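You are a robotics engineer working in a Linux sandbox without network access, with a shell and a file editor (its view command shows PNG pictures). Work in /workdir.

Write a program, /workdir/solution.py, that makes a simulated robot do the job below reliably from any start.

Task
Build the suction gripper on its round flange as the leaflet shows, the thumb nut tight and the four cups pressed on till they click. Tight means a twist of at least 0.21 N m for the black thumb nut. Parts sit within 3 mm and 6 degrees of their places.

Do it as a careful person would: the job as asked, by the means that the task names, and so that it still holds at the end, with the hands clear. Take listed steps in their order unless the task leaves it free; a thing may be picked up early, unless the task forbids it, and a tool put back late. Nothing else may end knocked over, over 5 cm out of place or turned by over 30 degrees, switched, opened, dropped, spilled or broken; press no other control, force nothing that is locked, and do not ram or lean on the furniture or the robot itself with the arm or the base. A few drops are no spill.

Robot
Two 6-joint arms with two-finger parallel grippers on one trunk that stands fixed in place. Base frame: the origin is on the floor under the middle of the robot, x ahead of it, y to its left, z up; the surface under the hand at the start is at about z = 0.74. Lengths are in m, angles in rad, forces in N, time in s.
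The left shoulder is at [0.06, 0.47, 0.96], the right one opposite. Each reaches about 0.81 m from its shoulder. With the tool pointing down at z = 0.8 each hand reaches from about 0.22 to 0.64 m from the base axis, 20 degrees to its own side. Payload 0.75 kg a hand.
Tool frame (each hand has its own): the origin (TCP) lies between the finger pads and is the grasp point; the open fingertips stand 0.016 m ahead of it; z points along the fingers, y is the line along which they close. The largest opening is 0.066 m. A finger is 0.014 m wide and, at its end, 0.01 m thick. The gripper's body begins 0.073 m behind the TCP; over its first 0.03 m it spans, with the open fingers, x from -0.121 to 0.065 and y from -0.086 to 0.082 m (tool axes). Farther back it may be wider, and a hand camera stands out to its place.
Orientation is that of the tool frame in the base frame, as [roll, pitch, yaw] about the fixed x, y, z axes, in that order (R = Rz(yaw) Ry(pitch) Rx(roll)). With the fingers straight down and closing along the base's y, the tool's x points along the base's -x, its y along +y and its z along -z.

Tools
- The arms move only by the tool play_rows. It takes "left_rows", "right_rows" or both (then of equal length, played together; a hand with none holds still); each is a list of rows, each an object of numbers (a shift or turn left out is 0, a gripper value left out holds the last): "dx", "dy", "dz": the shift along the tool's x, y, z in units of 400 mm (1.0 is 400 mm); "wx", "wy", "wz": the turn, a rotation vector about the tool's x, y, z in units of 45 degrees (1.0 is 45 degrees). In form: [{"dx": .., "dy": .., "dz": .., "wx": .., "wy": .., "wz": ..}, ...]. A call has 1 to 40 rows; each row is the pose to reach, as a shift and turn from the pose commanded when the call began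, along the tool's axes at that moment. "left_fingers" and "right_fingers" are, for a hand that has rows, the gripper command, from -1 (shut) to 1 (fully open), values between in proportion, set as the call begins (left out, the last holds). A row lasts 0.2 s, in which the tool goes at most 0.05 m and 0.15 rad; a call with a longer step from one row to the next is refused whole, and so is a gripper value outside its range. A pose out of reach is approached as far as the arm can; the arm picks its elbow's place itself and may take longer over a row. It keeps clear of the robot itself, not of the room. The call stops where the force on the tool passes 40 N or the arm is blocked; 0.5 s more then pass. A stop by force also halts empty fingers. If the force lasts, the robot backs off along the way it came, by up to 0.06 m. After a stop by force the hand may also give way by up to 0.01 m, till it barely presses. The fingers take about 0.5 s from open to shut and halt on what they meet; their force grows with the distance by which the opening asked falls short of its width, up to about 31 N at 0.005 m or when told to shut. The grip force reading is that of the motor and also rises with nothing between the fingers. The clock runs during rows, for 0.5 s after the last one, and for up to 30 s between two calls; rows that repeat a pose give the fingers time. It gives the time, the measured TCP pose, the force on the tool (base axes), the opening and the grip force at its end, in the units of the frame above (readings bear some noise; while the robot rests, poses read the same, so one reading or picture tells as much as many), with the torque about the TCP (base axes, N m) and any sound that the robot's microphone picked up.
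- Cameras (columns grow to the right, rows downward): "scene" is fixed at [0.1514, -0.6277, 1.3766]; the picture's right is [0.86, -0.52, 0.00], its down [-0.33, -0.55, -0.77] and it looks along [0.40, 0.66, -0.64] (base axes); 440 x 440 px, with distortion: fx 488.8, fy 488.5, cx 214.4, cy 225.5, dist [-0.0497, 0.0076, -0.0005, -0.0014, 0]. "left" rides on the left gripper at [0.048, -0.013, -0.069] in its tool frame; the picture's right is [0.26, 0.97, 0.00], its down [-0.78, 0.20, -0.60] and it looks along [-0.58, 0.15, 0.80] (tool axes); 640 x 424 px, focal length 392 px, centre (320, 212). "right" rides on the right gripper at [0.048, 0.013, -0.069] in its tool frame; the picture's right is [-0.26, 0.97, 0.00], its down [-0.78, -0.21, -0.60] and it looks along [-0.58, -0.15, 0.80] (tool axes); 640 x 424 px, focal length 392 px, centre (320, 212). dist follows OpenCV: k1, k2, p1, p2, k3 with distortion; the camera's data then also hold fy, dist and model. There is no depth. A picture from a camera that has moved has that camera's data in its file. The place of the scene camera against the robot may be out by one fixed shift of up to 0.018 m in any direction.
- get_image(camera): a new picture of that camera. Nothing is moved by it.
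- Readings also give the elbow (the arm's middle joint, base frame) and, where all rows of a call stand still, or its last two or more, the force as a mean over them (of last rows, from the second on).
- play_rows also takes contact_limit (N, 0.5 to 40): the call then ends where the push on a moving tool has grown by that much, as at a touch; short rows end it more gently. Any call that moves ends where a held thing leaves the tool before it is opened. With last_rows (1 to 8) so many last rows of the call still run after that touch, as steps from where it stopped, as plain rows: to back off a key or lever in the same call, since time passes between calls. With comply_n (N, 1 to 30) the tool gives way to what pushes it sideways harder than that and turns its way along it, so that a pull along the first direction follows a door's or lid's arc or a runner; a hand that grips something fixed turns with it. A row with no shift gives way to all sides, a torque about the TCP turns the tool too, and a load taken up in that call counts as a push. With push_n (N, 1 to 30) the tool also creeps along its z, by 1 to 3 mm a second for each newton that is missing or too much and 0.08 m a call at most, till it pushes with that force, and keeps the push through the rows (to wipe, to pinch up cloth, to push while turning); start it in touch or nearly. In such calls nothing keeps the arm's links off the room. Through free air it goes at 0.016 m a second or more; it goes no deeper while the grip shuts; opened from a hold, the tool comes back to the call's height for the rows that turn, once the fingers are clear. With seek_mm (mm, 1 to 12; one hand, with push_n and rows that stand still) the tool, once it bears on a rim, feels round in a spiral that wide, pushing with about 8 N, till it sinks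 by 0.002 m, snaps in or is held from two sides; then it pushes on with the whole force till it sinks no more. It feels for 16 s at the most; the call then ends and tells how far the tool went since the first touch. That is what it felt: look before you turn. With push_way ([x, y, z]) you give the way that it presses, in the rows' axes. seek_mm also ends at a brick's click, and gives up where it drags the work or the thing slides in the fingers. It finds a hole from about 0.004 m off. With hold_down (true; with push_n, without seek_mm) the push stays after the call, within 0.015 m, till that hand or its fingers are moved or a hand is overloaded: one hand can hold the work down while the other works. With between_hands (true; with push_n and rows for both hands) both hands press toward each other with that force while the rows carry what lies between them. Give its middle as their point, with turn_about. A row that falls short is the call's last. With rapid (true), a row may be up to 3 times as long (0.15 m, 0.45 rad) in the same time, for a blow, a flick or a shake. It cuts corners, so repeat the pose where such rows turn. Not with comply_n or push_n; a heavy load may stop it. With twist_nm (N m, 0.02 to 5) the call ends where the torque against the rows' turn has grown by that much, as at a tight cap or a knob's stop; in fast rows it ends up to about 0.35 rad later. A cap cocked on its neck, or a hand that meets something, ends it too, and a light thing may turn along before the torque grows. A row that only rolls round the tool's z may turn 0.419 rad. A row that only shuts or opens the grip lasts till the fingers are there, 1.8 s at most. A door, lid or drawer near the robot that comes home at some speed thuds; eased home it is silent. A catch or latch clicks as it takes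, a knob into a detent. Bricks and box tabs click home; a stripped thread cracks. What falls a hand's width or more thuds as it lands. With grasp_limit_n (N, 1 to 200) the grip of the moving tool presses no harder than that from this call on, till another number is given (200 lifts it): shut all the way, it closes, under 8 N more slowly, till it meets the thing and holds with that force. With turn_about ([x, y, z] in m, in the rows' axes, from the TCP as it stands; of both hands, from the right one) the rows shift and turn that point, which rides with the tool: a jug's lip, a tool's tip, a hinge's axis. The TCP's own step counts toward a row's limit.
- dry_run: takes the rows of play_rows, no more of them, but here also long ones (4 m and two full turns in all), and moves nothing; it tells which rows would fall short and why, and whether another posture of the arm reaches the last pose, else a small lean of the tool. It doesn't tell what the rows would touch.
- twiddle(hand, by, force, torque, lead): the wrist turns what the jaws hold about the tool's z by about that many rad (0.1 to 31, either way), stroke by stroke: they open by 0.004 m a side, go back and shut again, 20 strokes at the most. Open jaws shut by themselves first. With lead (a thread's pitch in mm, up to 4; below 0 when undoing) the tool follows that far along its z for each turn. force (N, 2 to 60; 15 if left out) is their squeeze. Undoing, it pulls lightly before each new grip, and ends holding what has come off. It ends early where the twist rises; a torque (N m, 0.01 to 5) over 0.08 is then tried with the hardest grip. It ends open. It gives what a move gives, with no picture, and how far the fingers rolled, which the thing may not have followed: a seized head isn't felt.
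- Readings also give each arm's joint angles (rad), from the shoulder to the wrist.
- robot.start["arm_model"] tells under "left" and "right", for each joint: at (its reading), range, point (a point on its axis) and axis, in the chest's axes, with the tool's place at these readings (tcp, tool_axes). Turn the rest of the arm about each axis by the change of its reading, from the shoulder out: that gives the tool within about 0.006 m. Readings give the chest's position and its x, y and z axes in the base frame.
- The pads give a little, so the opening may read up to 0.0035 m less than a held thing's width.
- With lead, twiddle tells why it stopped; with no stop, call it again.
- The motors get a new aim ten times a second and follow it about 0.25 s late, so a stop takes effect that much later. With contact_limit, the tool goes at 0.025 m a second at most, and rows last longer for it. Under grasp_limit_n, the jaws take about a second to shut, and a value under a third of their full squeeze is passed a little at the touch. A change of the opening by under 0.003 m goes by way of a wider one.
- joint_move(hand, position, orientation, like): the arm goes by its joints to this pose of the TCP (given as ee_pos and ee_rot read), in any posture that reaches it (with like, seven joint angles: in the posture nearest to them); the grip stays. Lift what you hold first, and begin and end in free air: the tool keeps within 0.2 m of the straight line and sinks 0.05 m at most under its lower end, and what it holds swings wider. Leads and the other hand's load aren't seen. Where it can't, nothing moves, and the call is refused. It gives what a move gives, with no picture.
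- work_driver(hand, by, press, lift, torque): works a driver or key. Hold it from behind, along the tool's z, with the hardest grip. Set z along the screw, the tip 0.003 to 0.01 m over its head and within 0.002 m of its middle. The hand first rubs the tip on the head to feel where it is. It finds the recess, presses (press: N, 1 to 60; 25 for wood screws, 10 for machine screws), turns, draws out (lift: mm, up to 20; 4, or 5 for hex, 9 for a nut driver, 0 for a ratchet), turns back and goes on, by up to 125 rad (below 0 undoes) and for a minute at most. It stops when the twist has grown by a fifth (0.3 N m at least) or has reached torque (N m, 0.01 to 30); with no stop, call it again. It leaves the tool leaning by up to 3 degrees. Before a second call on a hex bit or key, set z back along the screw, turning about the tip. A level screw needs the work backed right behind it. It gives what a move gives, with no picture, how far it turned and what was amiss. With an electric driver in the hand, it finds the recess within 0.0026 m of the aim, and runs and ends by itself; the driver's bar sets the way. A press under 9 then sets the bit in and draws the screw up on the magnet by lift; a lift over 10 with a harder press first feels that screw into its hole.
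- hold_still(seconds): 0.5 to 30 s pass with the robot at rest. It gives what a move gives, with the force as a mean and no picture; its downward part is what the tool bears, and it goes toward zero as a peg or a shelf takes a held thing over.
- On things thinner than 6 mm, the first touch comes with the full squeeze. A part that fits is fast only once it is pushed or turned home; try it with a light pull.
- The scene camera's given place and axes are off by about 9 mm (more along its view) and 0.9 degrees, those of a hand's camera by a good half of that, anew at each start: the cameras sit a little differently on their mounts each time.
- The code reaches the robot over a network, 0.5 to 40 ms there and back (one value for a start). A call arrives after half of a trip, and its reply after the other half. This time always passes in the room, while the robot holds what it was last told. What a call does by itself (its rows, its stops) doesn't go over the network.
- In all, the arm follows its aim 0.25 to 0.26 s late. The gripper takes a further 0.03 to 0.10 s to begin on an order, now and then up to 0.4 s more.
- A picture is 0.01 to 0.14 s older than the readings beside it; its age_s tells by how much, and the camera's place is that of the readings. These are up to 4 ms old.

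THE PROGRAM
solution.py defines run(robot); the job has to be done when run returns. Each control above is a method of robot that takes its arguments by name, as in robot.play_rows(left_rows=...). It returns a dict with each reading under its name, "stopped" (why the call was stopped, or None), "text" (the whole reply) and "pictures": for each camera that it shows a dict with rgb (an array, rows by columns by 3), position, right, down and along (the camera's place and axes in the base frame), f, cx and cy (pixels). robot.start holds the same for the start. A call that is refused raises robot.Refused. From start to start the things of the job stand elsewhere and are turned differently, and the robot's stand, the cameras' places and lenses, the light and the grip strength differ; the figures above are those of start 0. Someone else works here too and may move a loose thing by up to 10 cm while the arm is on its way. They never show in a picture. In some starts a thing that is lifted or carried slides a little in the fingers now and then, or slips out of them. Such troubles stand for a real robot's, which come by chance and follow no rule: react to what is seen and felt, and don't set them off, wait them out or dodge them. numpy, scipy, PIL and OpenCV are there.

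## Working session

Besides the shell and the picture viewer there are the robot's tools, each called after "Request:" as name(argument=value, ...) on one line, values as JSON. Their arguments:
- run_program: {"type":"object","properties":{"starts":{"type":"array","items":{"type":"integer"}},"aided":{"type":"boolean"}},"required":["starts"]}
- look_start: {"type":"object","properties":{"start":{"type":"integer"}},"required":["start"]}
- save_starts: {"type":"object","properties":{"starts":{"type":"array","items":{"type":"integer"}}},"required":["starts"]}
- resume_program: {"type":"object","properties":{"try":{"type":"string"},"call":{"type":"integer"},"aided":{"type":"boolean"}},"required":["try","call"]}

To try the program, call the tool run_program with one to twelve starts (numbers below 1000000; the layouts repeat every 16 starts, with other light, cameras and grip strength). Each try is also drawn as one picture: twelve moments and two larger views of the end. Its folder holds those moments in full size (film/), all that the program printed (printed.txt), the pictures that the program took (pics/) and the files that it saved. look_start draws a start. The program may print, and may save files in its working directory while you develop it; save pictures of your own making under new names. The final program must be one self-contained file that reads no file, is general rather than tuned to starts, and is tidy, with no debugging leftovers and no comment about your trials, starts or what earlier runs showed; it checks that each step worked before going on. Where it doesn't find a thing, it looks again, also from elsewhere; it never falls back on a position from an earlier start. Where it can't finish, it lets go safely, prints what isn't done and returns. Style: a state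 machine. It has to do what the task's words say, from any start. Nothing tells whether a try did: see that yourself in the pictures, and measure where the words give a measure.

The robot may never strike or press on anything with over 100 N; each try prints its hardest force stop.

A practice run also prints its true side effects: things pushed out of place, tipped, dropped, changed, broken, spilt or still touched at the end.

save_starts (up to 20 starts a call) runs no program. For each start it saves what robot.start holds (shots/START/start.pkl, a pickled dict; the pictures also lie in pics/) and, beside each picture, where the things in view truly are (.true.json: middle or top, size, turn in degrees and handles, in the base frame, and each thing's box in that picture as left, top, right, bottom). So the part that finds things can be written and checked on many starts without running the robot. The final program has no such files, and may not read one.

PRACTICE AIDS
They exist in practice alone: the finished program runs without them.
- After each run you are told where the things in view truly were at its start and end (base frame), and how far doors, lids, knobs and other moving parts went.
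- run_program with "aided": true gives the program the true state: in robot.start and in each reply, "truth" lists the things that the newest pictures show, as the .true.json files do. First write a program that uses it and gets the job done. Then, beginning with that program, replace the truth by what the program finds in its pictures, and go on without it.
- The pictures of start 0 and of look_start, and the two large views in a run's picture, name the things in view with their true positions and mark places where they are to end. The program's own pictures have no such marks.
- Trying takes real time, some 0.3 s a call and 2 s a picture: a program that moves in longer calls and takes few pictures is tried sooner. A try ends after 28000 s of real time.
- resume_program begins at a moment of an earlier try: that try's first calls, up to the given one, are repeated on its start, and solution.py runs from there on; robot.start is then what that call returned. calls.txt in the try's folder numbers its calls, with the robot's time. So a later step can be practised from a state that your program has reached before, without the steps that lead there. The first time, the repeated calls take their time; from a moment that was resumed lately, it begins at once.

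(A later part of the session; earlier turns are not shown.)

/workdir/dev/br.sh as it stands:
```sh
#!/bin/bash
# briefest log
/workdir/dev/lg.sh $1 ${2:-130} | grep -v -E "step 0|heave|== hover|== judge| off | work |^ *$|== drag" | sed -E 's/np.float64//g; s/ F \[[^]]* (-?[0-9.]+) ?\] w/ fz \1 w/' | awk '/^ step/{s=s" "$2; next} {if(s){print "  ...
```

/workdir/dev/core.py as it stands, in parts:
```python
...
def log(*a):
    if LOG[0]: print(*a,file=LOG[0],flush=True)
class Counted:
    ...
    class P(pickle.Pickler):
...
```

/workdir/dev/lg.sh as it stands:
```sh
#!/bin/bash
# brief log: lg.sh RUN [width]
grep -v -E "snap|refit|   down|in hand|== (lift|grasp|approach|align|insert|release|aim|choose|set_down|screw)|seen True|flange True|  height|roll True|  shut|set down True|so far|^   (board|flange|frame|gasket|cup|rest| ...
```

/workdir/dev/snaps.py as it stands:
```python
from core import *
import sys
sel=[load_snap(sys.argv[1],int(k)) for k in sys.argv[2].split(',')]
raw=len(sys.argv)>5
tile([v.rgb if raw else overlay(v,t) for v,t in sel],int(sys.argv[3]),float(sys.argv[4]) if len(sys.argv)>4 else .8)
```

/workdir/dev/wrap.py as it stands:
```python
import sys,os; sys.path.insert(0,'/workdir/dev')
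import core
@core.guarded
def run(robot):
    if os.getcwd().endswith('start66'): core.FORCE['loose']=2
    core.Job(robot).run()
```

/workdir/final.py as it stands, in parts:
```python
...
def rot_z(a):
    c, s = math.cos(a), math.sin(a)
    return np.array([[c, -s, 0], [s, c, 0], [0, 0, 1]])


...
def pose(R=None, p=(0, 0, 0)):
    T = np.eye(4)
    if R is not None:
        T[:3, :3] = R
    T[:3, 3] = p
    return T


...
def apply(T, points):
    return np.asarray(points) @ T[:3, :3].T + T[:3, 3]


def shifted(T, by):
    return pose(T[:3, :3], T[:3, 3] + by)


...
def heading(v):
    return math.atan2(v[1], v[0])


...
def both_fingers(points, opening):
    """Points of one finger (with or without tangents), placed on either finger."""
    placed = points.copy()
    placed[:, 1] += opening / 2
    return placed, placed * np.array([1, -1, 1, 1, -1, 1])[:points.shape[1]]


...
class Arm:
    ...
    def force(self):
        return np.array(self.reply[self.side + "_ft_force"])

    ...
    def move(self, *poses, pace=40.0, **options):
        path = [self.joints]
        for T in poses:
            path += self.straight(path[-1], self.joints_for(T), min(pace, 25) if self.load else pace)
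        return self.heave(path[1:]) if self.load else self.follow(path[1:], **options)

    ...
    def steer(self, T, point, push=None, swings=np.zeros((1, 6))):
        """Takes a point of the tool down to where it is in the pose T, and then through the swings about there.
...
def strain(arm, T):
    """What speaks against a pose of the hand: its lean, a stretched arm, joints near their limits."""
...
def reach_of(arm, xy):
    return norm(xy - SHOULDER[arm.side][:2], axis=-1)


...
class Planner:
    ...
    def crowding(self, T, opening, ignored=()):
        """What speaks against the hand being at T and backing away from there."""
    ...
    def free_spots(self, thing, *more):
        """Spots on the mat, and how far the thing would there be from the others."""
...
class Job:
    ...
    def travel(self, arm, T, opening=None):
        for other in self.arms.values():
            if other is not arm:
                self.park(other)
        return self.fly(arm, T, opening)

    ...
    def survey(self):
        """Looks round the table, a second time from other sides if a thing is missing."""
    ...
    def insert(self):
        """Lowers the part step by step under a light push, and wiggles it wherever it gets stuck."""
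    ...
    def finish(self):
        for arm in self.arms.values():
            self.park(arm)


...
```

```bash
cd /workdir; cp -r src src_025; dev/br.sh 025_start75 170 | head -120
```

```text
== survey 0 t 0
 errand l flange (232,48) cost 6.3 take 0.1 lean 0 open 15 slant 0 -> [275. 10.] 0
 drag [0. 0. 0.] 457.29
== leave 75 t 148
 errand r pin (276,-78) cost 0.2 take 0.1 lean 0 open 16 slant 0 -> seat
 flange False [0. 0. 0. 0.] sup 0.00
 CHECK [('pin', (0.2))]
 errand r pin (447,-13) cost 2.6 take 1.4 lean 15 open 16 slant 14 -> seat
 CHECK [('pin', (0.4))]
 errand l gasket (261,209) cost 4.8 take 4.8 lean 33 open 10 slant 0 -> seat
== find 185 t 320
 found gasket [261.5 209.6 753.6] lean 34
 errand l gasket (261,209) cost 4.6 take 4.6 lean 34 open 10 slant 0 -> seat
== find 202 t 357
 found gasket [261.5 209.3 753.3] lean 35
 errand l gasket (261,209) cost 5.7 take 4.8 lean 34 open 10 slant 0 -> seat
== find 218 t 386
 found gasket [261.7 209.3 753.4] lean 37
 errand l gasket (261,209) cost 8.0 take 7.1 lean 37 open 6 slant 0 -> seat
== find 235 t 424
 found gasket [261.4 209.4 753.6] lean 35
 errand l gasket (261,209) cost 5.7 take 4.7 lean 34 open 10 slant 0 -> seat
== find 251 t 453
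 found gasket [261.6 209.4 753.1] lean 35
 errand l gasket (261,209) cost 6.1 take 5.2 lean 34 open 10 slant 0 -> seat
== find 268 t 490
 found gasket [261.6 209.4 753.4] lean 34
 errand l gasket (261,209) cost 8.7 take 4.5 lean 33 open 10 slant 0 -> [515. 230.] 0
== find 284 t 520
 found gasket [261.5 209.4 753.4] lean 34
 errand l gasket (261,209) cost 8.4 take 4.5 lean 33 open 10 slant 0 -> [515. 230.] 0
== find 301 t 558
 found gasket [261.6 209.3 753.2] lean 33
 errand l gasket (261,209) cost 8.4 take 4.6 lean 33 open 10 slant 0 -> [515. 230.] 0
== find 317 t 587
 found gasket [261.6 209.4 753.2] lean 35
 errand l gasket (261,209) cost 9.6 take 5.4 lean 34 open 10 slant 0 -> [515. 230.] 0
== find 334 t 626
 found gasket [261.6 209.4 753.1] lean 35
 errand l gasket (261,209) cost 10.0 take 10.0 lean 34 open 10 slant 0 -> seat
== find 350 t 656
 found gasket [261.6 209.3 753.1] lean 35
 errand l gasket (261,209) cost 10.5 take 10.5 lean 35 open 10 slant 0 -> seat
== find 367 t 693
 found gasket [261.7 209.4 753.3] lean 35
 errand l gasket (261,209) cost 10.9 take 9.9 lean 35 open 10 slant 0 -> seat
== find 383 t 724
 found gasket [261.6 209.3 753.5] lean 34
== finish 390 t 741
```

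View /workdir/runs/025_start75/film.png

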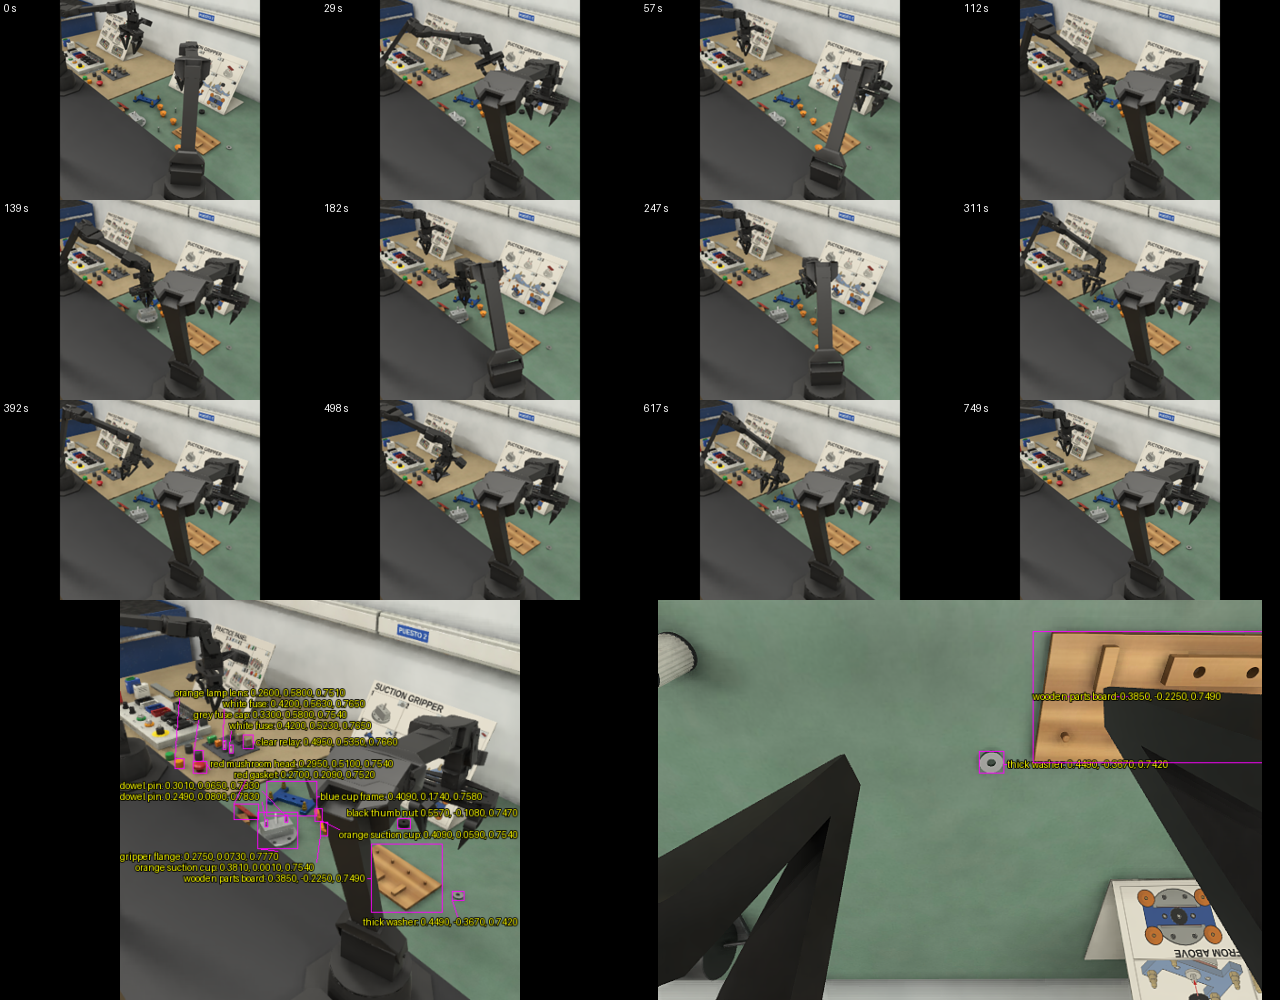

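```bash
cd /workdir && grep -n "" runs/025_start75/log.txt | sed -n '/errand l gasket/,$p' | head -70 | cut -c1-200; head -20 runs/025_start75/log.txt; grep -A1 -E "^# 1(7[0-9]|8[0-6]) " runs/025_start75/replies.txt | cut -c1-300
```

```text
214:  errand l gasket (261,209) cost 4.8 take 4.8 lean 33 open 10 slant 0 -> seat
215:== approach 174 t 298
216:  seen True [-0.2  0.4 -0.2] sup 0.85
217:     [snap 31]
218:  seen True [-0.2 -0.2  0.2] sup 0.85
219:     [snap 32]
220:== grasp 179 t 312
221:    down 10 [-0.2  0.1 -0.1] fz 1.1
222:    down 3 [2.6 1.8 2.1] fz 12.8
223:== find 185 t 320
224:   found gasket [261.5 209.6 753.6] lean 34
225:     [snap 33]
226:     [snap 34]
227:     [snap 35]
228:== choose 192 t 337
229:     [snap job 4]
230:  errand l gasket (261,209) cost 4.6 take 4.6 lean 34 open 10 slant 0 -> seat
231:== approach 192 t 337
232:  seen True [-0.  -0.1 -0.4] sup 0.85
233:     [snap 36]
234:  seen True [-0.1 -0.2 -0.1] sup 0.86
235:     [snap 37]
236:== grasp 196 t 350
237:    down 10 [ 0.7  0.8 -0.7] fz 1.4
238:    down 3 [2.4 1.7 2.3] fz 11.8
239:== find 202 t 357
240:   found gasket [261.5 209.3 753.3] lean 35
241:     [snap 38]
242:     [snap 39]
243:     [snap 40]
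244:== choose 208 t 369
245:     [snap job 5]
246:  errand l gasket (261,209) cost 5.7 take 4.8 lean 34 open 10 slant 0 -> seat
247:== approach 208 t 369
248:  seen True [-0.2  0.  -0.8] sup 0.86
249:     [snap 41]
250:  seen True [ 0.1  0.1 -0.2] sup 0.86
251:     [snap 42]
252:== grasp 212 t 379
253:    down 10 [-0.6 -1.4 -0.4] fz 1.4
254:    down 3 [1.7 0.3 2. ] fz 9.9
255:== find 218 t 386
256:   found gasket [261.7 209.3 753.4] lean 37
257:     [snap 43]
258:     [snap 44]
259:     [snap 45]
260:== choose 225 t 404
261:     [snap job 6]
262:    so far l gasket (261,209) cost 8.0 take 7.1 lean 37 open 6 slant 0 -> seat | other l gasket (261,209) cost 8.9 take 7.1 lean 37 open 6 slant 0 -> [515. 230.] 0
263:  errand l gasket (261,209) cost 8.0 take 7.1 lean 37 open 6 slant 0 -> seat
264:== approach 225 t 404
265:  seen True [ 0.   0.1 -0.3] sup 0.83
266:     [snap 46]
267:  seen True [-0.2 -0.2  0. ] sup 0.83
268:     [snap 47]
269:== grasp 229 t 416
270:    down 10 [ 0.9  0.8 -0.1] fz 2.0
271:    down 3 [2.7 2.2 2.2] fz 12.8
272:== find 235 t 424
273:   found gasket [261.4 209.4 753.6] lean 35
274:     [snap 48]
275:     [snap 49]
276:     [snap 50]
277:== choose 241 t 436
278:     [snap job 7]
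279:  errand l gasket (261,209) cost 5.7 take 4.7 lean 34 open 10 slant 0 -> seat
280:== approach 241 t 436
281:  seen True [ 0.1 -0.2 -0.8] sup 0.84
282:     [snap 51]
283:  seen True [-0.3  0.2 -0.5] sup 0.84
== survey 0 t 0
   board [ 379.5 -225.1  748.8] lean 0
   flange [232.   48.8 776.8] lean 0
   frame [401.3 174.6 757.9] lean 0
   gasket [261.5 209.3 752.3] lean 33
   cup [370.3 -79.9 753.6] lean 0
   cup [ 256.5 -238.2  753.9] lean 0
   cup [402.4  59.9 753.7] lean 0
   cup [374.1   1.3 753.6] lean 0
   rest [230.3 185.1 746.8] lean 0
   nut [ 551.4 -106.8  747.5] lean 0
   washer [ 444.3 -367.1  742. ] lean 0
   pin [447.7 -13.5 755. ] lean 0
   pin [276.  -78.9 755.1] lean 0
== choose 31 t 72
     [snap job 0]
  errand l flange (232,48) cost 6.3 take 0.1 lean 0 open 15 slant 0 -> [275.  10.] 0
== approach 31 t 72
  seen True [-0.5  0.2  0.3] sup 0.84
     [snap 0]
# 170 get_image {'camera': 'right'}
# 171 play_rows {'right_rows': 17, 'right_fingers': 1.0}
   t: 293.2 | left_ft_force: [0.1, -0.1, -0.5] | left_gripper_width: 0.0231 | right_ft_force: [-1.4, -2.9, -1.0] | right_gripper_width: 0.0658
# 172 get_image {'camera': 'right'}
# 173 play_rows {'right_rows': 18, 'right_fingers': 1.0}
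   t: 297.5 | left_ft_force: [-0.6, -0.9, 0.1] | left_gripper_width: 0.0231 | right_ft_force: [2.3, 3.6, 0.4] | right_gripper_width: 0.0658
# 174 get_image {'camera': 'right'}
# 175 play_rows {'right_rows': 25}
   t: 304.1 | left_ft_force: [-0.2, 0.7, 0.6] | left_gripper_width: 0.0231 | right_ft_force: [0.6, 0.3, -2.0] | right_gripper_width: 0.0658
# 176 play_rows {'left_rows': 32, 'left_fingers': 0.3212121212121213}
   t: 311.1 | left_ft_force: [1.0, -0.8, 1.6] | left_gripper_width: 0.0443 | right_ft_force: [0.1, 0.7, -0.5] | right_gripper_width: 0.0658
# 177 get_image {'camera': 'left'}
# 178 play_rows {'left_rows': 2, 'left_fingers': 0.3212121212121213}
   t: 312.2 | left_ft_force: [1.2, 0.2, 1.0] | left_gripper_width: 0.0443 | right_ft_force: [-0.1, -0.5, -0.8] | right_gripper_width: 0.0658
# 179 get_image {'camera': 'left'}
# 180 play_rows {'left_rows': 4}
   t: 313.7 | left_ft_force: [1.1, 0.2, 1.1] | left_gripper_width: 0.0443 | right_ft_force: [0.9, 1.0, -0.2] | right_gripper_width: 0.0658
# 181 play_rows {'left_rows': 2}
   t: 314.6 | left_ft_force: [5.2, 1.2, 12.8] | left_gripper_width: 0.0432 | right_ft_force: [0.5, -0.6, -0.5] | right_gripper_width: 0.0658
# 182 play_rows {'left_rows': 2}
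   t: 315.6 | left_ft_force: [-2.6, 1.8, 0.9] | left_gripper_width: 0.0441 | right_ft_force: [1.5, -0.7, -0.6] | right_gripper_width: 0.0658
# 183 play_rows {'left_rows': 5, 'left_fingers': 0.3212121212121213}
   t: 317.1 | left_ft_force: [-2.1, 2.2, 0.4] | left_gripper_width: 0.044 | right_ft_force: [0.6, -0.2, -0.5] | right_gripper_width: 0.0658
# 184 play_rows {'left_rows': 3}
   t: 318.3 | left_ft_force: [-0.4, 1.3, -3.2] | left_gripper_width: 0.044 | right_ft_force: [1.0, -0.3, 0.3] | right_gripper_width: 0.0658
# 185 play_rows {'left_rows': 5}
   t: 319.8 | left_ft_force: [-1.5, 0.6, -2.3] | left_gripper_width: 0.044 | right_ft_force: [-0.6, -0.6, -0.4] | right_gripper_width: 0.0658
# 186 play_rows {'left_rows': 28, 'left_fingers': 1.0}
   t: 326.0 | left_ft_force: [3.0, -1.8, 0.3] | left_gripper_width: 0.0659 | right_ft_force: [0.0, -0.6, -0.1] | right_gripper_width: 0.0658
```

```bash
cd /workdir && export OMP_NUM_THREADS=1; python3 dev/snaps.py 025_start75 31,32,33,34,35,37 2 1; cat src/b_shapes.py | sed -n 1,210p
```

```text
# ---------------------------------------------------------------- shapes


def ring(x, y, z, r, spacing=2.0):
    """Points and tangents of a level circle."""
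    n = max(14, int(2 * math.pi * r / spacing))
    a = (np.arange(n) + 0.5) * 2 * math.pi / n
    return np.c_[x + r * np.cos(a), y + r * np.sin(a), z + 0 * a, -np.sin(a), np.cos(a), 0 * a]


def line(a, b, spacing=2.5):
    """Points and tangents of a straight edge."""
    a, b = np.array(a, float), np.array(b, float)
    n = max(2, int(norm(b - a) / spacing))
    u = (np.arange(n)[:, None] + 0.5) / n
    return np.c_[a + (b - a) * u, np.tile(unit(b - a), (n, 1))]


def outline(x0, x1, y0, y1, z, spacing=2.5):
    c = [(x0, y0, z), (x1, y0, z), (x1, y1, z), (x0, y1, z)]
    return np.vstack([line(c[i - 1], c[i], spacing) for i in range(4)])


def uprights(x0, x1, y0, y1, z0, z1):
    return np.vstack([line((x, y, z0), (x, y, z1)) for x in (x0, x1) for y in (y0, y1)])


class Shape:
    """A solid of boxes (x0, x1, y0, y1, z0, z1) and cones (x, y, r0, r1, z0, z1), and its edges."""

    def __init__(self, edges, boxes=(), cones=(), period=0.0, bore=np.zeros((0, 6))):
        self.edges = np.vstack(edges)
        self.bore = bore        # an edge at the bottom of a funnel in its top
        self.boxes = np.array(boxes, float).reshape(-1, 6)
        self.cones = np.array(cones, float).reshape(-1, 6)
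        self.period = period    # the turn after which it looks the same; 0 if it is round
        skins = [np.vstack([outline(*b[:4], z, 5)[:, :3] for z in b[4:]]) for b in self.boxes]
        skins += [np.vstack([ring(x, y, z0, r0)[:, :3], ring(x, y, z1, r1)[:, :3]])
                  for x, y, r0, r1, z0, z1 in self.cones]
        self.flanks = np.array([(x, y, r0 + (r1 - r0) * (z - z0) / (z1 - z0), z, (r1 - r0) / (z1 - z0))
                                for x, y, r0, r1, z0, z1 in self.cones if z1 - z0 > 4.5
                                for z in np.arange(z0 + 0.8, z1 - 0.5, 1.5)]).reshape(-1, 5).T
        self.skins = skins
        self.skin = np.vstack(skins)
        self.height = self.skin[:, 2].max()
        self.radius = norm(self.skin[:, :2], axis=1).max()
        self.middle = np.array([0, 0, self.height / 2])
        self.size = math.hypot(self.radius, self.height / 2)

    def contours(self, eye):
        """The fixed edges and the silhouette lines of the cones that the eye sees."""
        x, y, r, z, slope = self.flanks
        ex, ey = eye[0] - x, eye[1] - y
        cosine = (r + slope * (eye[2] - z)) / (np.hypot(ex, ey) + 1e-9)
        angles = np.arctan2(ey, ex) + np.array([[-1], [1]]) * np.arccos(np.minimum(np.maximum(cosine, -1), 1))
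        c, s = np.cos(angles), np.sin(angles)
        flanks = np.stack([x + r * c, y + r * s, z + 0 * c, slope * c, slope * s, 1 + 0 * c], -1)
        edges = np.concatenate([self.edges, *flanks[:, np.abs(cosine) < 1]])
        return np.concatenate([edges[~self.hides(edges[:, :3], eye)],
                               self.bore[unit(eye - self.bore[:, :3])[:, 2] > 0.6]])

    def hides(self, points, eye, skin=0.06):
        """Which points this solid hides from the eye."""
        p = points.T
        d = eye[:, None] - p + 1e-9
        hidden = np.zeros(len(points), bool)
        if len(self.boxes):
            t0, t1 = (self.boxes[:, ::2, None] + skin - p) / d, (self.boxes[:, 1::2, None] - skin - p) / d
            near, far = np.minimum(t0, t1).max(1), np.maximum(t0, t1).min(1)
            hidden |= (np.maximum(near, 0) < np.minimum(far, 1)).any(0)
        if len(self.cones):
            x, y, r0, r1, z0, z1 = self.cones.T[:, :, None]
            t0, t1 = (z0 + skin - p[2]) / d[2], (z1 - skin - p[2]) / d[2]
            near, far = np.maximum(np.minimum(t0, t1), 0), np.minimum(np.maximum(t0, t1), 1)
            slope = (r1 - r0) / (z1 - z0)
            x, y, r, dr = p[0] - x, p[1] - y, r0 - skin + slope * (p[2] - z0), slope * d[2]
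            a, b, c = d[0] ** 2 + d[1] ** 2 - dr ** 2, x * d[0] + y * d[1] - r * dr, x * x + y * y - r * r
            t = np.array([near, far, np.minimum(np.maximum(-b / (a + 1e-9), near), far)])
            hidden |= ((near < far) & (((a * t + 2 * b) * t + c).min(0) < 0)).any(0)
        return hidden

    def distance(self, points, skip=0):
        """Roughly how far the points are from the solid, leaving out its first few boxes."""
        p = np.ascontiguousarray(points.T)
        low, high = self.boxes[skip:, ::2, None], self.boxes[skip:, 1::2, None]
        to_boxes = (np.maximum(np.maximum(low - p, p - high), 0) ** 2).sum(1)
        x, y, r0, r1, z0, z1 = self.cones.T[:, :, None]
        z = np.minimum(np.maximum(p[2], z0), z1)
        out = np.sqrt((p[0] - x) ** 2 + (p[1] - y) ** 2) - r0 - (r1 - r0) / (z1 - z0) * (z - z0)
        return np.sqrt(np.vstack([to_boxes, np.maximum(out, 0) ** 2 + (p[2] - z) ** 2]).min(0))


HOLE_X = 27.0       # the pins stand this far to either side of the stud
BLOCK_TOP = 42.0
STUD_TOP = 74.0
BARBS = [(x, y) for x in (-55.0, 55.0) for y in (-34.0, 34.0)]
BOARD_PEGS = [(x, 30.0) for x in (-75.0, -25.0, 25.0, 75.0)]

SHAPES = {
    "flange": Shape(
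        [ring(0, 0, 9.6, 51.7, 3.5), outline(-38, 38, -19.9, 19.9, BLOCK_TOP), uprights(-38, 38, -19.9, 19.9, 12, 40)]
        + [ring(x, 0, BLOCK_TOP, 4.2, 1.3) for x in (-HOLE_X, HOLE_X)]
        + [ring(x, y, 11.2, 4.85) for x in (-20, 20) for y in (-36, 36)],
        boxes=[(-38, 38, -19.9, 19.9, 9.6, BLOCK_TOP)],
        cones=[(0, 0, 51.7, 51.7, 0, 9.6), (0, 0, 3.7, 3.7, BLOCK_TOP, STUD_TOP)], period=math.pi),
    "pin": Shape([ring(0, 0, 30, 2.85, 1), ring(0, 0, 29, 3.95, 1.2), ring(0, 0, 1, 3.95), ring(0, 0, 0, 2.85)],
                 cones=[(0, 0, 2.85, 3.95, 0, 1), (0, 0, 3.95, 3.95, 1, 29), (0, 0, 3.95, 2.85, 29, 30)]),
    "gasket": Shape(
        [outline(-37.8, 37.8, -16.8, 16.8, 3.9)] + [ring(x, 0, 3.9, 4.75, 1.5) for x in (-HOLE_X, 0, HOLE_X)],
        boxes=[(-37.8, 37.8, -16.8, 16.8, 0, 3.9)], period=math.pi),
    "frame": Shape(
        [line((-45, y, 11.3), (45, y, 11.3)) for y in (-15.9, 15.9)]
        + [line((s * 64.8, -45.7, 11.3), (s * 64.8, 45.7, 11.3)) for s in (-1, 1)]
        + [line((s * 45, t * 16, 11.3), (s * 45, t * 45.7, 11.3)) for s in (-1, 1) for t in (-1, 1)]
        + [line((s * 45, t * 45.7, 11.3), (s * 64.8, t * 45.7, 11.3)) for s in (-1, 1) for t in (-1, 1)]
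        + [ring(x, 0, 11.3, 4.5, 1.3) for x in (-HOLE_X, 0, HOLE_X)]
        + [ring(x, y, 35.3, 3.4) for x, y in BARBS],
        boxes=[(-45, 45, -15.9, 15.9, 0, 11.3), (-64.8, -45, -45.7, 45.7, 0, 11.3), (45, 64.8, -45.7, 45.7, 0, 11.3)],
        cones=[c for x, y in BARBS for c in ((x, y, 6.05, 6.05, 17, 24.9), (x, y, 3.4, 3.4, 24.9, 35.3),
                                             (x, y, 7.5, 7.5, 12.6, 17))], period=math.pi),
    "washer": Shape([ring(0, 0, 4, 12, 1.5), ring(0, 0, 4, 4.1, 1.2)], cones=[(0, 0, 12, 12, 0, 4)]),
    "nut": Shape([ring(0, 0, 15, 15.7), ring(0, 0, 3.5, 15.7), ring(0, 0, 0, 8.3), ring(0, 0, 15, 4, 1.2),
                  ring(0, 0, 0, 4, 1.2)], cones=[(0, 0, 15.7, 15.7, 3.5, 15), (0, 0, 8.3, 8.3, 0, 3.5)]),
    "cup": Shape([ring(0, 0, 27.4, 16.6), ring(0, 0, 15.5, 14.2), ring(0, 0, 0, 8.35)],
                 cones=[(0, 0, 8.35, 8.35, 0, 12.5), (0, 0, 8.35, 14.2, 12.5, 15.5),
                        (0, 0, 14.2, 7.7, 15.5, 19.3), (0, 0, 7.7, 16.6, 19.3, 27.4)],
                 bore=ring(0, 0, 20.15, 2.9, 0.8)),
    "board": Shape(
        [outline(-100, 100, -60, 60, 8, 4), outline(-90, -0.2, -45, -21, 17.8, 4), outline(46, 57.7, -52, -15, 17.8, 4)]
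        + [ring(x, -33, 17.8, 4.5) for x in (-70, -25)],
        boxes=[(-100, 100, -60, 60, 0, 8), (-90, -0.2, -45, -21, 8, 17.8), (46, 57.7, -52, -15, 8, 17.8)],
        cones=[(x, y, 3.5, 3.5, 8, 17.8) for x, y in BOARD_PEGS], period=2 * math.pi),
    "rest": Shape([outline(-21.9, 21.9, -19.8, 19.8, 13.8), uprights(-21.9, 21.9, -19.8, 19.8, 0, 13.8)],
                  boxes=[(-21.9, 21.9, -19.8, 19.8, 0, 13.8)], period=math.pi),
}


@dataclass
class Kind:
    """How things of one kind show in a picture, and how they may lie."""
    count: int
    colour: str
    level: float        # the height of the coloured patch
    area: float         # and its size
    tips: tuple = ()    # the angles (degrees) by which one may lie tipped, besides upright
    clear: float = 0.7          # the support beyond which no other pose need be tried
    off_colour: float = 0.3     # what an edge counts that lacks the colour


KINDS = {
    "board": Kind(1, "wood", 8, 24000),
    "flange": Kind(1, "metal", 14, 9500),
    "frame": Kind(1, "blue", 9, 7200, (12, 25, 90, 180), 0.55, 0.6),
    "gasket": Kind(1, "red", 5, 2500, (15, 30, 45, 65, 85)),
    "cup": Kind(4, "orange", 19, 1050, (70, 180, 35, 110, 145)),
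    "rest": Kind(1, "wood", 9, 2200, (), 0.6),
    "nut": Kind(1, "black", 9, 1000, (90, 180, 20, 45), 0.55, 0.7),
    "washer": Kind(1, "metal", 3, 450, (20, 45, 70)),
    "pin": Kind(2, "metal", 29.5, 55, (90, 65), 0.5, 0.8),
}


@dataclass(eq=False)
class Thing:
    kind: str
    pose: np.ndarray
    tipped: bool = False
    riders: list = field(default_factory=list)      # the parts mounted on it

    @property
    def shape(self):
        return SHAPES[self.kind]

    @property
    def middle(self):
        return apply(self.pose, self.shape.middle)

    @property
    def skin(self):
        return apply(self.pose, self.shape.skin)

    @property
    def group(self):
        return [self] + self.riders

    def distance(self, points, skip=0):
        return self.shape.distance(apply(inv(self.pose), points), skip)

    def put(self, T):
        """Gives the thing a new pose; its riders go along."""
        motion = T @ inv(self.pose)
        for thing in self.riders:
            thing.pose = motion @ thing.pose
        self.pose = T


# One finger in the tool frame, with y counted from its pad: its corners and its sharpest edges.
TIP = np.array([3.3, 0.0, 16.2])    # the middle between the fingertips
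FINGER = np.array([(-1.6, 0, 16.2), (8.3, 0, 16.2), (8.3, 2, 16.2), (-1.6, 2, 16.2), (14.3, 15.3, -14),
                   (-28.4, 7.4, -58), (8.3, 7.4, -58), (23, 34.7, -58), (-28.4, 34.7, -58)])
FINGER_EDGES = np.vstack([line((-2.3, 0.15, 14.2), (-18.29, 4.6, -30), 1.5), line((0, 0, 16.24), (7, 0, 16.24), 0.6),
                          line((8.87, 3.33, 13), (14.25, 15.25, -14), 1.2)])


def both_fingers(points, opening):
    """Points of one finger (with or without tangents), placed on either finger."""
    placed = points.copy()
    placed[:, 1] += opening / 2
    return placed, placed * np.array([1, -1, 1, 1, -1, 1])[:points.shape[1]]
```

View /workdir/pics/a.png

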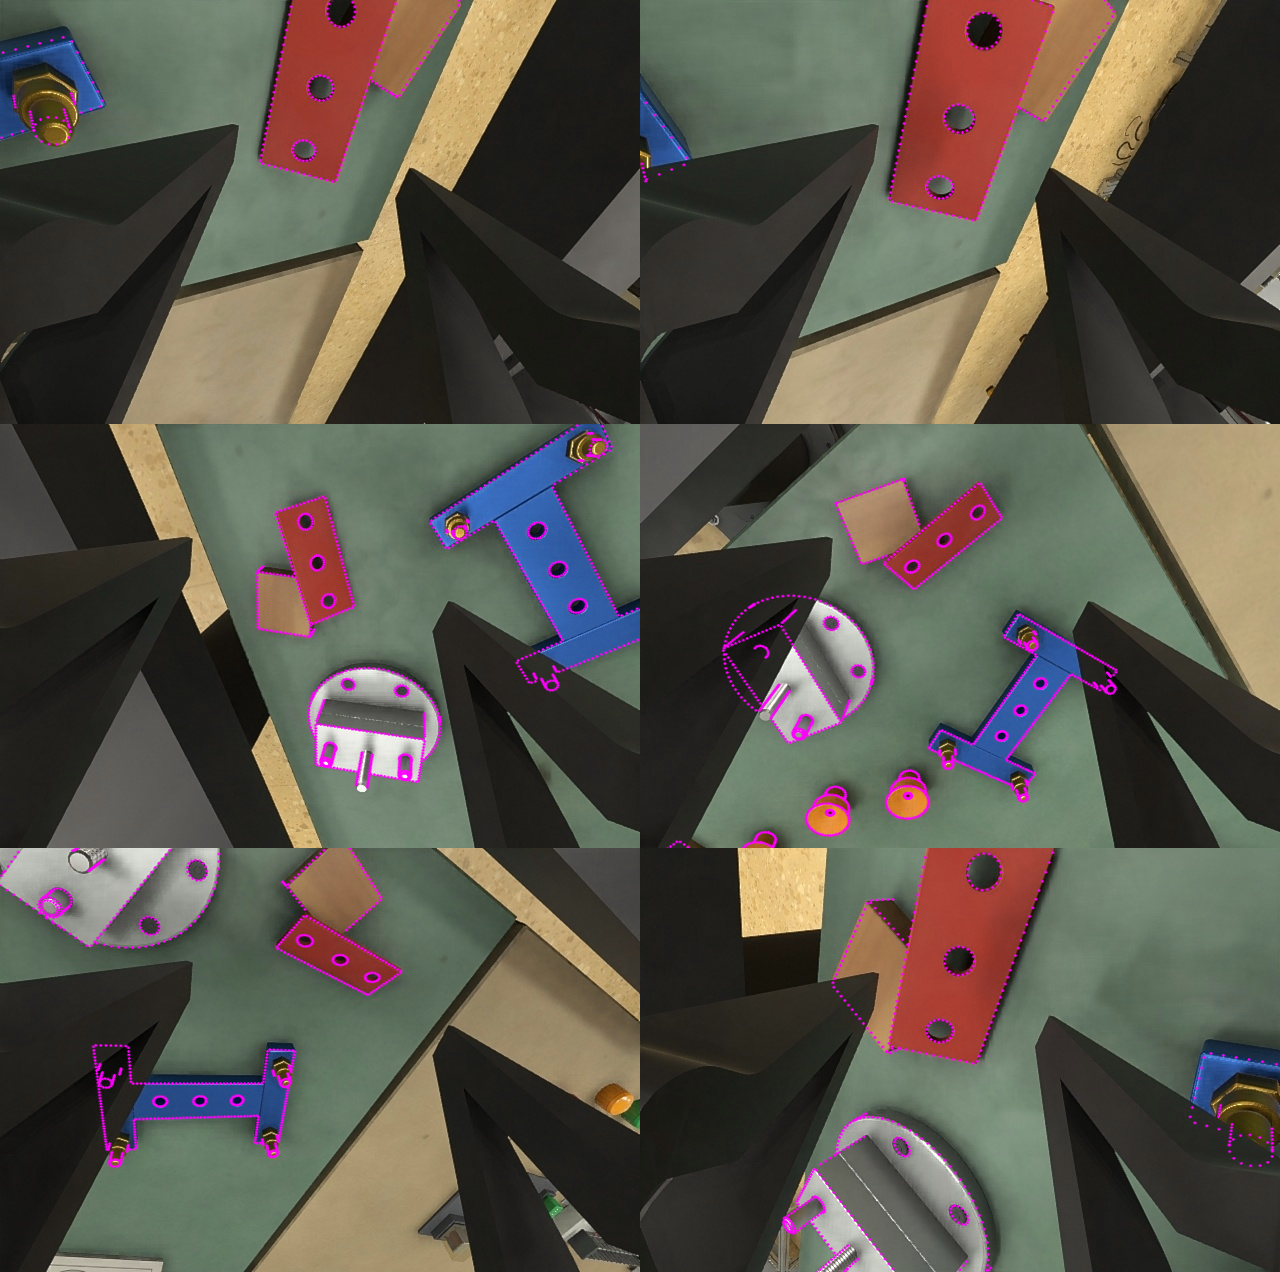

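```bash
cd /workdir && cat > solution.py <<'EOF'
import sys,os; sys.path.insert(0,'/workdir/dev')
import core
from core import *
@core.guarded
def run(robot):
    J=Job(robot); J.survey(); a=J.arms['left']; P=J.planner
    spots,room=P.free_spots(J.scene.all('washer')[0])
    c=np.where((reach_of(a,spots)<430)&(spots[:,0]>330),room,-1); xy=spots[c.argmax()]; log('spot',xy,c.max())
    h=heading(np.r_[xy,0]-SHOULDER['left'])
    for opening in (44,0):
      for ax,ang in [('x',0),('x',15),('x',-15),('x',30),('x',-30),('x',45),('x',-45),('y',20),('y',-20),('y',40),('y',-35),('x',0)]:
        if opening==0 and (ax=='y' or abs(ang)==15): continue
        R=rot_z(h)@(rot_x if ax=='x' else rot_y)(deg(ang))@DOWN
        T=pose(R,np.r_[xy,TABLE+50]); pts=apply(T,np.vstack(both_fingers(FINGER_POINTS,opening))); low=pts[pts[:,2].argmin()]
        T=shifted(T,np.r_[xy,TABLE]-low)
        cr=P.crowding(T,opening)
        if cr==math.inf or strain(a,T)==math.inf: log('skip',ax,ang,cr); continue
        J.travel(a,shifted(T,UP*30),opening); a.move(shifted(T,UP*16),pace=8)
        out=[]
        for z in np.arange(12,-8,-2.0):
            a.steer(shifted(T,UP*z),inv(T)[:3,:3]@(np.r_[xy,TABLE]-T[:3,3]))
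            pts=apply(a.tool,np.vstack(both_fingers(FINGER_POINTS,a.opening)))
            out.append('%.1f/%.1f/%.0f'%(z,pts[:,2].min()-TABLE,a.force[2]))
            if a.force[2]>9: break
        log('TOUCH',opening,ax,ang,'w %.1f'%a.opening,' '.join(out))
        a.move(shifted(T,UP*40),pace=15)
    J.finish()
EOF
```

```text
(no output)
```

Request:
run_program(starts=[75,78])

```text
start 75: the program ran to its end; ended at 263 s after 152 calls; force stops 0; side effects: none; picture: runs/026_start75/film.png
truly, at the start (base frame, m): gripper flange middle [0.239, 0.049, 0.777], turned 83.0 degrees; dowel pin middle [0.282, -0.079, 0.755], turned 68.0 degrees; dowel pin middle [0.454, -0.015, 0.755], turned 128.0 degrees; red gasket middle [0.27, 0.209, 0.752], turned -90.0 degrees; blue cup frame middle [0.409, 0.174, 0.758], turned -69.0 degrees; thick washer middle [0.449, -0.367, 0.742], turned 28.0 degrees; black thumb nut middle [0.557, -0.108, 0.747], turned -29.0 degrees; orange suction cup middle [0.262, -0.238, 0.754], turned -46.0 degrees; orange suction cup middle [0.376, -0.08, 0.754], turned -46.0 degrees; orange suction cup middle [0.409, 0.059, 0.754], turned -171.0 degrees; orange suction cup middle [0.381, 0.001, 0.754], turned 171.0 degrees; wooden parts board middle [0.385, -0.225, 0.749], turned -90.0 degrees; wooden rest block middle [0.238, 0.185, 0.747], turned -110.0 degrees; gripper leaflet middle [0.716, 0.014, 0.873], turned -89.0 degrees
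truly, at the end (base frame, m): gripper flange middle [0.239, 0.049, 0.777], turned 83.0 degrees; dowel pin middle [0.282, -0.079, 0.755], turned 68.0 degrees; dowel pin middle [0.454, -0.015, 0.755], turned 128.0 degrees; red gasket middle [0.27, 0.209, 0.752], turned -90.0 degrees; blue cup frame middle [0.409, 0.174, 0.758], turned -69.0 degrees; thick washer middle [0.449, -0.367, 0.742], turned 28.0 degrees; black thumb nut middle [0.557, -0.108, 0.747], turned -29.0 degrees; orange suction cup middle [0.262, -0.238, 0.754], turned -46.0 degrees; orange suction cup middle [0.376, -0.08, 0.754], turned -46.0 degrees; orange suction cup middle [0.409, 0.059, 0.754], turned -171.0 degrees; orange suction cup middle [0.381, 0.001, 0.754], turned 171.0 degrees; red mushroom head middle [0.295, 0.51, 0.754], turned -90.0 degrees; white fuse middle [0.42, 0.523, 0.765], turned -90.0 degrees; grey fuse cap middle [0.33, 0.58, 0.754], turned -90.0 degrees; white fuse middle [0.42, 0.563, 0.765], turned -90.0 degrees; orange lamp lens middle [0.26, 0.58, 0.751], turned -90.0 degrees

start 78: the program ran to its end; ended at 208 s after 120 calls; force stops 0; side effects: none; picture: runs/026_start78/film.png
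truly, at the start (base frame, m): gripper flange middle [0.402, 0.155, 0.777], turned -12.0 degrees; dowel pin middle [0.496, 0.157, 0.755], turned -103.0 degrees; dowel pin middle [0.519, 0.106, 0.755], turned -121.0 degrees; red gasket middle [0.285, 0.134, 0.742], turned -55.0 degrees; blue cup frame middle [0.442, 0.313, 0.758], turned -15.0 degrees; thick washer middle [0.292, 0.025, 0.742], turned -159.0 degrees; black thumb nut middle [0.293, -0.143, 0.747], turned -124.0 degrees; orange suction cup middle [0.305, 0.23, 0.754], turned 77.0 degrees; orange suction cup middle [0.355, -0.06, 0.753], turned 34.0 degrees; orange suction cup middle [0.498, -0.261, 0.754], turned 136.0 degrees; orange suction cup middle [0.527, 0.066, 0.754], turned 6.0 degrees; wooden parts board middle [0.431, -0.08, 0.749], turned -93.0 degrees; wooden rest block middle [0.325, 0.3, 0.747], turned -90.0 degrees; gripper leaflet middle [0.692, 0.143, 0.873], turned -99.0 degrees
truly, at the end (base frame, m): gripper flange middle [0.402, 0.155, 0.777], turned -12.0 degrees; dowel pin middle [0.496, 0.157, 0.755], turned -103.0 degrees; dowel pin middle [0.519, 0.106, 0.755], turned -121.0 degrees; red gasket middle [0.285, 0.134, 0.742], turned -55.0 degrees; blue cup frame middle [0.442, 0.313, 0.758], turned -15.0 degrees; thick washer middle [0.292, 0.025, 0.742], turned -159.0 degrees; black thumb nut middle [0.293, -0.143, 0.747], turned -124.0 degrees; orange suction cup middle [0.305, 0.23, 0.754], turned 77.0 degrees; orange suction cup middle [0.355, -0.06, 0.753], turned 34.0 degrees; orange suction cup middle [0.498, -0.261, 0.754], turned 136.0 degrees; orange suction cup middle [0.527, 0.066, 0.754], turned 6.0 degrees; new element middle [0.395, -0.49, 0.767], turned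 -90.0 degrees; wooden rest block middle [0.325, 0.3, 0.747], turned -90.0 degrees; clogged element middle [0.435, -0.64, 0.799], turned -90.0 degrees; red mushroom head middle [0.345, 0.66, 0.754], turned -90.0 degrees; wooden parts board middle [0.431, -0.08, 0.749], turned -93.0 degrees
```

```bash
cd /workdir && cp dev/wrap.py solution.py; grep -h -E "TOUCH|skip|spot" runs/026_start7[58]/log.txt | awk '{s=""; for(i=NF-4;i<=NF;i++) s=s" "$i; print $1,$2,$3,$4,$5,$6, "...", s}'
```

```text
spot [335. 270.] 35.75   ...  spot [335. 270.] 35.75 spot [335. 270.] 35.75
TOUCH 44 x 0 w 43.9 ...  6.0/6.4/2 4.0/5.1/2 2.0/2.5/1 0.0/0.5/2 -2.0/0.4/11
TOUCH 44 x 15 w 43.7 ...  8.0/7.8/1 6.0/6.1/2 4.0/3.7/1 2.0/2.9/2 0.0/2.4/13
TOUCH 44 x -15 w 43.9 ...  8.0/7.3/1 6.0/6.3/2 4.0/5.1/2 2.0/2.6/6 0.0/2.6/10
TOUCH 44 x 30 w 43.1 ...  10.0/10.6/1 8.0/7.7/1 6.0/6.4/2 4.0/4.4/4 2.0/4.4/10
TOUCH 44 x -30 w 43.4 ...  10.0/10.3/1 8.0/7.4/2 6.0/5.8/1 4.0/4.6/3 2.0/4.6/10
skip x 45 inf   ...  skip x 45 inf skip x 45 inf
TOUCH 44 x -45 w 43.0 ...  10.0/9.9/1 8.0/8.8/2 6.0/6.2/2 4.0/6.0/8 2.0/6.0/13
TOUCH 44 y 20 w 43.9 ...  8.0/8.0/-0 6.0/6.1/2 4.0/3.1/1 2.0/2.4/4 0.0/2.3/12
skip y -20 0.0   ...  skip y -20 0.0 skip y -20 0.0
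skip y 40 inf   ...  skip y 40 inf skip y 40 inf
skip y -35 inf   ...  skip y -35 inf skip y -35 inf
TOUCH 44 x 0 w 44.5 ...  6.0/5.0/1 4.0/3.9/1 2.0/2.2/2 0.0/0.6/4 -2.0/0.5/12
TOUCH 0 x 0 w 0.1 ...  6.0/6.2/1 4.0/3.2/2 2.0/2.3/2 0.0/0.7/5 -2.0/0.5/17
TOUCH 0 x 30 w 0.1 ...  10.0/9.9/2 8.0/7.4/1 6.0/5.4/2 4.0/4.1/6 2.0/4.0/11
TOUCH 0 x -30 w 0.1 ...  10.0/9.8/2 8.0/8.0/3 6.0/6.6/1 4.0/3.9/3 2.0/3.7/10
skip x 45 inf   ...  skip x 45 inf skip x 45 inf
skip x -45 inf   ...  skip x -45 inf skip x -45 inf
TOUCH 0 x 0 w 0.1 ...  6.0/6.1/2 4.0/4.5/2 2.0/2.4/2 0.0/0.6/5 -2.0/0.5/12
spot [335. 380.] 42.22126011768101   ...  spot [335. 380.] 42.22126011768101 spot [335. 380.] 42.22126011768101
TOUCH 44 x 0 w 43.9 ...  6.0/7.3/2 4.0/3.9/2 2.0/2.2/1 0.0/1.2/6 -2.0/1.0/17
TOUCH 44 x 15 w 43.6 ...  8.0/7.2/1 6.0/6.7/2 4.0/4.8/1 2.0/3.3/6 0.0/3.0/20
skip x -15 inf   ...  skip x -15 inf skip x -15 inf
TOUCH 44 x 30 w 43.0 ...  10.0/9.2/0 8.0/7.5/2 6.0/5.1/4 4.0/5.0/7 2.0/4.9/16
skip x -30 inf   ...  skip x -30 inf skip x -30 inf
TOUCH 44 x 45 w 43.2 ...  12.0/11.4/2 10.0/10.2/1 8.0/7.8/2 6.0/6.7/2 4.0/6.5/10
skip x -45 inf   ...  skip x -45 inf skip x -45 inf
TOUCH 44 y 20 w 44.0 ...  8.0/7.9/1 6.0/6.6/2 4.0/4.6/2 2.0/3.0/5 0.0/2.9/16
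skip y -20 inf   ...  skip y -20 inf skip y -20 inf
skip y 40 inf   ...  skip y 40 inf skip y 40 inf
skip y -35 inf   ...  skip y -35 inf skip y -35 inf
TOUCH 44 x 0 w 43.7 ...  6.0/5.7/2 4.0/4.3/2 2.0/3.3/2 0.0/1.3/5 -2.0/1.1/19
TOUCH 0 x 0 w 0.0 ...  8.0/9.4/2 6.0/6.3/1 4.0/3.7/2 2.0/1.4/4 0.0/1.3/15
TOUCH 0 x 30 w 0.0 ...  10.0/11.5/3 8.0/9.2/2 6.0/6.0/2 4.0/4.6/4 2.0/4.4/16
skip x -30 inf   ...  skip x -30 inf skip x -30 inf
skip x 45 inf   ...  skip x 45 inf skip x 45 inf
skip x -45 inf   ...  skip x -45 inf skip x -45 inf
TOUCH 0 x 0 w 0.0 ...  10.0/10.1/2 8.0/9.5/2 6.0/6.2/2 4.0/3.8/2 2.0/1.4/9
```

```bash
cd /workdir; for s in 65 66 67; do echo "#### $s"; dev/br.sh 025_start$s 150 | grep -v "CHECK \[('[a-z]*', (-\?[01]\.[0-9]))\]"; done
```

```text
#### 65
== survey 0 t 0
 errand l pin (280,-25) cost 0.5 take 0.4 lean 7 open 16 slant 7 -> seat
   stalls 1 2
 errand r pin (424,-237) cost 2.2 take 0.1 lean 0 open 16 slant 0 -> [305. 0.] 0
== leave 97 t 208
 errand l pin (304,0) cost 0.3 take 0.3 lean 0 open 16 slant 0 -> seat
 errand l gasket (537,169) cost 2.3 take 1.1 lean 9 open 16 slant 22 -> seat
 aside [-20. 40. 10.]
   stalls 1
 errand l frame (469,299) cost 0.1 take 0.1 lean 0 open 15 slant 0 -> seat
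 aside [ 20. -60. 10.]
 errand r washer (371,-192) cost 2.2 take 0.1 lean 0 open 16 slant 0 -> [305. 0.] 0
== leave 263 t 439
 errand l washer (305,0) cost 0.4 take 0.4 lean 0 open 16 slant 0 -> seat
   stalls 1
 errand l nut (510,140) cost 0.7 take 0.6 lean 7 open 16 slant 7 -> seat
 CHECK [('nut', (7.6))]
 errand none
== tighten 457 t 803
 TIGHT 0.36 0.24
 errand l cup (456,98) cost 0.6 take 0.6 lean 0 open 16 slant 0 -> seat
 errand r cup (314,-149) cost 2.7 take 1.0 lean 22 open 16 slant 22 -> seat
 errand l cup (542,28) cost 5.7 take 3.8 lean 30 open 16 slant 29 -> seat
 errand r cup (563,-150) cost 6.4 take 2.1 lean 29 open 16 slant 29 -> seat
== inspect 623 t 1059
 CHECK [('frame', (0.7)), ('nut', (0.2)), ('cup', (-0.1)), ('cup', (0.1)), ('cup', (0.0)), ('cup', n
== finish 630 t 1079
#### 66
== survey 0 t 0
 errand l pin (324,138) cost 0.2 take 0.1 lean 0 open 16 slant 0 -> seat
 errand l pin (240,43) cost 0.4 take 0.2 lean 7 open 16 slant 7 -> seat
 errand l gasket (299,281) cost 0.5 take 0.4 lean 0 open 16 slant 0 -> seat
 aside [ 20. -60. 10.]
 errand l frame (466,257) cost 0.2 take 0.1 lean 0 open 15 slant 0 -> seat
 aside [ 20. -60. 10.]
 errand l washer (511,87) cost 2.3 take 1.6 lean 15 open 16 slant 14 -> seat
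   stalls 1
 errand r nut (285,-269) cost 1.7 take 0.6 lean 15 open 16 slant 14 -> seat
 CHECK [('nut', (7.4))]
 errand none
== tighten 416 t 719
 TIGHT 0.23 0.09
 errand none
== tighten 436 t 762
 TIGHT 0.34 -0.44
 errand r cup (440,-331) cost 0.3 take 0.1 lean 7 open 16 slant 7 -> seat
 errand r cup (364,-346) cost 2.0 take 0.5 lean 14 open 16 slant 14 -> seat
 errand r cup (545,-180) cost 2.4 take 1.2 lean 22 open 16 slant 22 -> seat
 errand l cup (532,30) cost 5.3 take 3.4 lean 30 open 16 slant 29 -> seat
 seen False [0. 0. 0.] sup -0.01
== find 554 t 960
 found cup [468.6 31. 753. ] lean 70
 errand l flange (361,45) cost 11.0 take 0.2 lean 0 open 16 slant 0 -> drag [-87. 50. 0.]
 drag [-86.60 50. 0. ] 523.40
== leave 582 t 1026
 errand l cup (468,30) cost 29.1 take 3.8 lean 9 open 16 slant 59 -> [445. 120.] 100
== leave 609 t 1068
== find 614 t 1073
 found cup [444.1 115.7 752.2] lean 72
 errand l cup (444,115) cost 6.2 take 4.3 lean 41 open 16 slant 29 -> seat
== press 658 t 1148
== press 666 t 1161
== inspect 676 t 1172
 CHECK [('frame', (0.5)), ('nut', (-0.2)), ('cup', (-0.3)), ('cup', (0.0)), ('cup', (-0.1)), ('cup',
== finish 682 t 1184
#### 67
== survey 0 t 0
 errand l flange (399,3) cost 10.7 take 1.6 lean 15 open 16 slant 14 -> [365. 40.] 0
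 drag [-13.00 21.35 0. ] 556.00
== leave 110 t 183
 errand r pin (378,-101) cost 0.8 take 0.2 lean 7 open 16 slant 7 -> seat
   stalls 1
 errand r pin (586,-246) cost 2.9 take 1.3 lean 22 open 16 slant 22 -> seat
 seen False [0. 0. 0.] sup 0.37
== find 158 t 259
 found pin [ 586.3 -246.4 755. ] lean 0
 errand r pin (586,-246) cost 2.9 take 1.3 lean 22 open 16 slant 22 -> seat
 errand r pin (585,-245) cost 2.9 take 1.3 lean 22 open 16 slant 22 -> seat
 errand l gasket (333,147) cost 7.4 take 3.2 lean 21 open 16 slant 0 -> [355. 250.] 0
== leave 236 t 372
 errand l gasket (354,249) cost 0.3 take 0.2 lean 0 open 16 slant 0 -> seat
 aside [-60. 0. 10.]
 errand l frame (497,244) cost 0.3 take 0.2 lean 0 open 15 slant 0 -> seat
 aside [-60. 0. 10.]
 errand r washer (398,-243) cost 2.2 take 0.9 lean 14 open 16 slant 14 -> seat
 flight stopped : the held thing left the tool fz 0.4 w0.0
== recover 357 t 534
 slipped fz 0.4 w0.0
== find 361 t 539
 found washer [ 642.4 -313.5 752.5] lean 82
 errand r washer (642,-313) cost 10.9 take 2.5 lean 29 open 0 slant 0 -> shove [ -0. -40. 0.]
 seen False [0. 0. 0.] sup 0.17
== find 369 t 579
 on flange washer [405. 93. 763.] 0.46
 on flange washer [409. 102. 745.] 0.45
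 on flange washer [432. -1. 810.] 0.43
== find 375 t 593
 found washer [ 344.4 -387.2 742.1] lean 0
 errand r washer (344,-387) cost 2.2 take 0.9 lean 14 open 16 slant 14 -> seat
 errand r nut (529,-57) cost 2.9 take 1.8 lean 22 open 16 slant 22 -> seat
 CHECK [('nut', (7.7))]
 errand none
== tighten 598 t 1044
 TIGHT 0.36 0.44
 errand r cup (334,-169) cost 0.2 take 0.0 lean 0 open 16 slant 0 -> seat
 errand l cup (434,114) cost 0.4 take 0.3 lean 7 open 16 slant 7 -> seat
 errand l cup (505,121) cost 0.8 take 0.6 lean 7 open 16 slant 7 -> seat
 errand r cup (536,4) cost 7.5 take 4.4 lean 37 open 16 slant 37 -> seat
== inspect 768 t 1297
 CHECK [('frame', (1.1)), ('nut', (0.6)), ('cup', (-0.2)), ('cup', (-0.5)), ('cup', (0.0)), ('cup', 
== finish 775 t 1318
```

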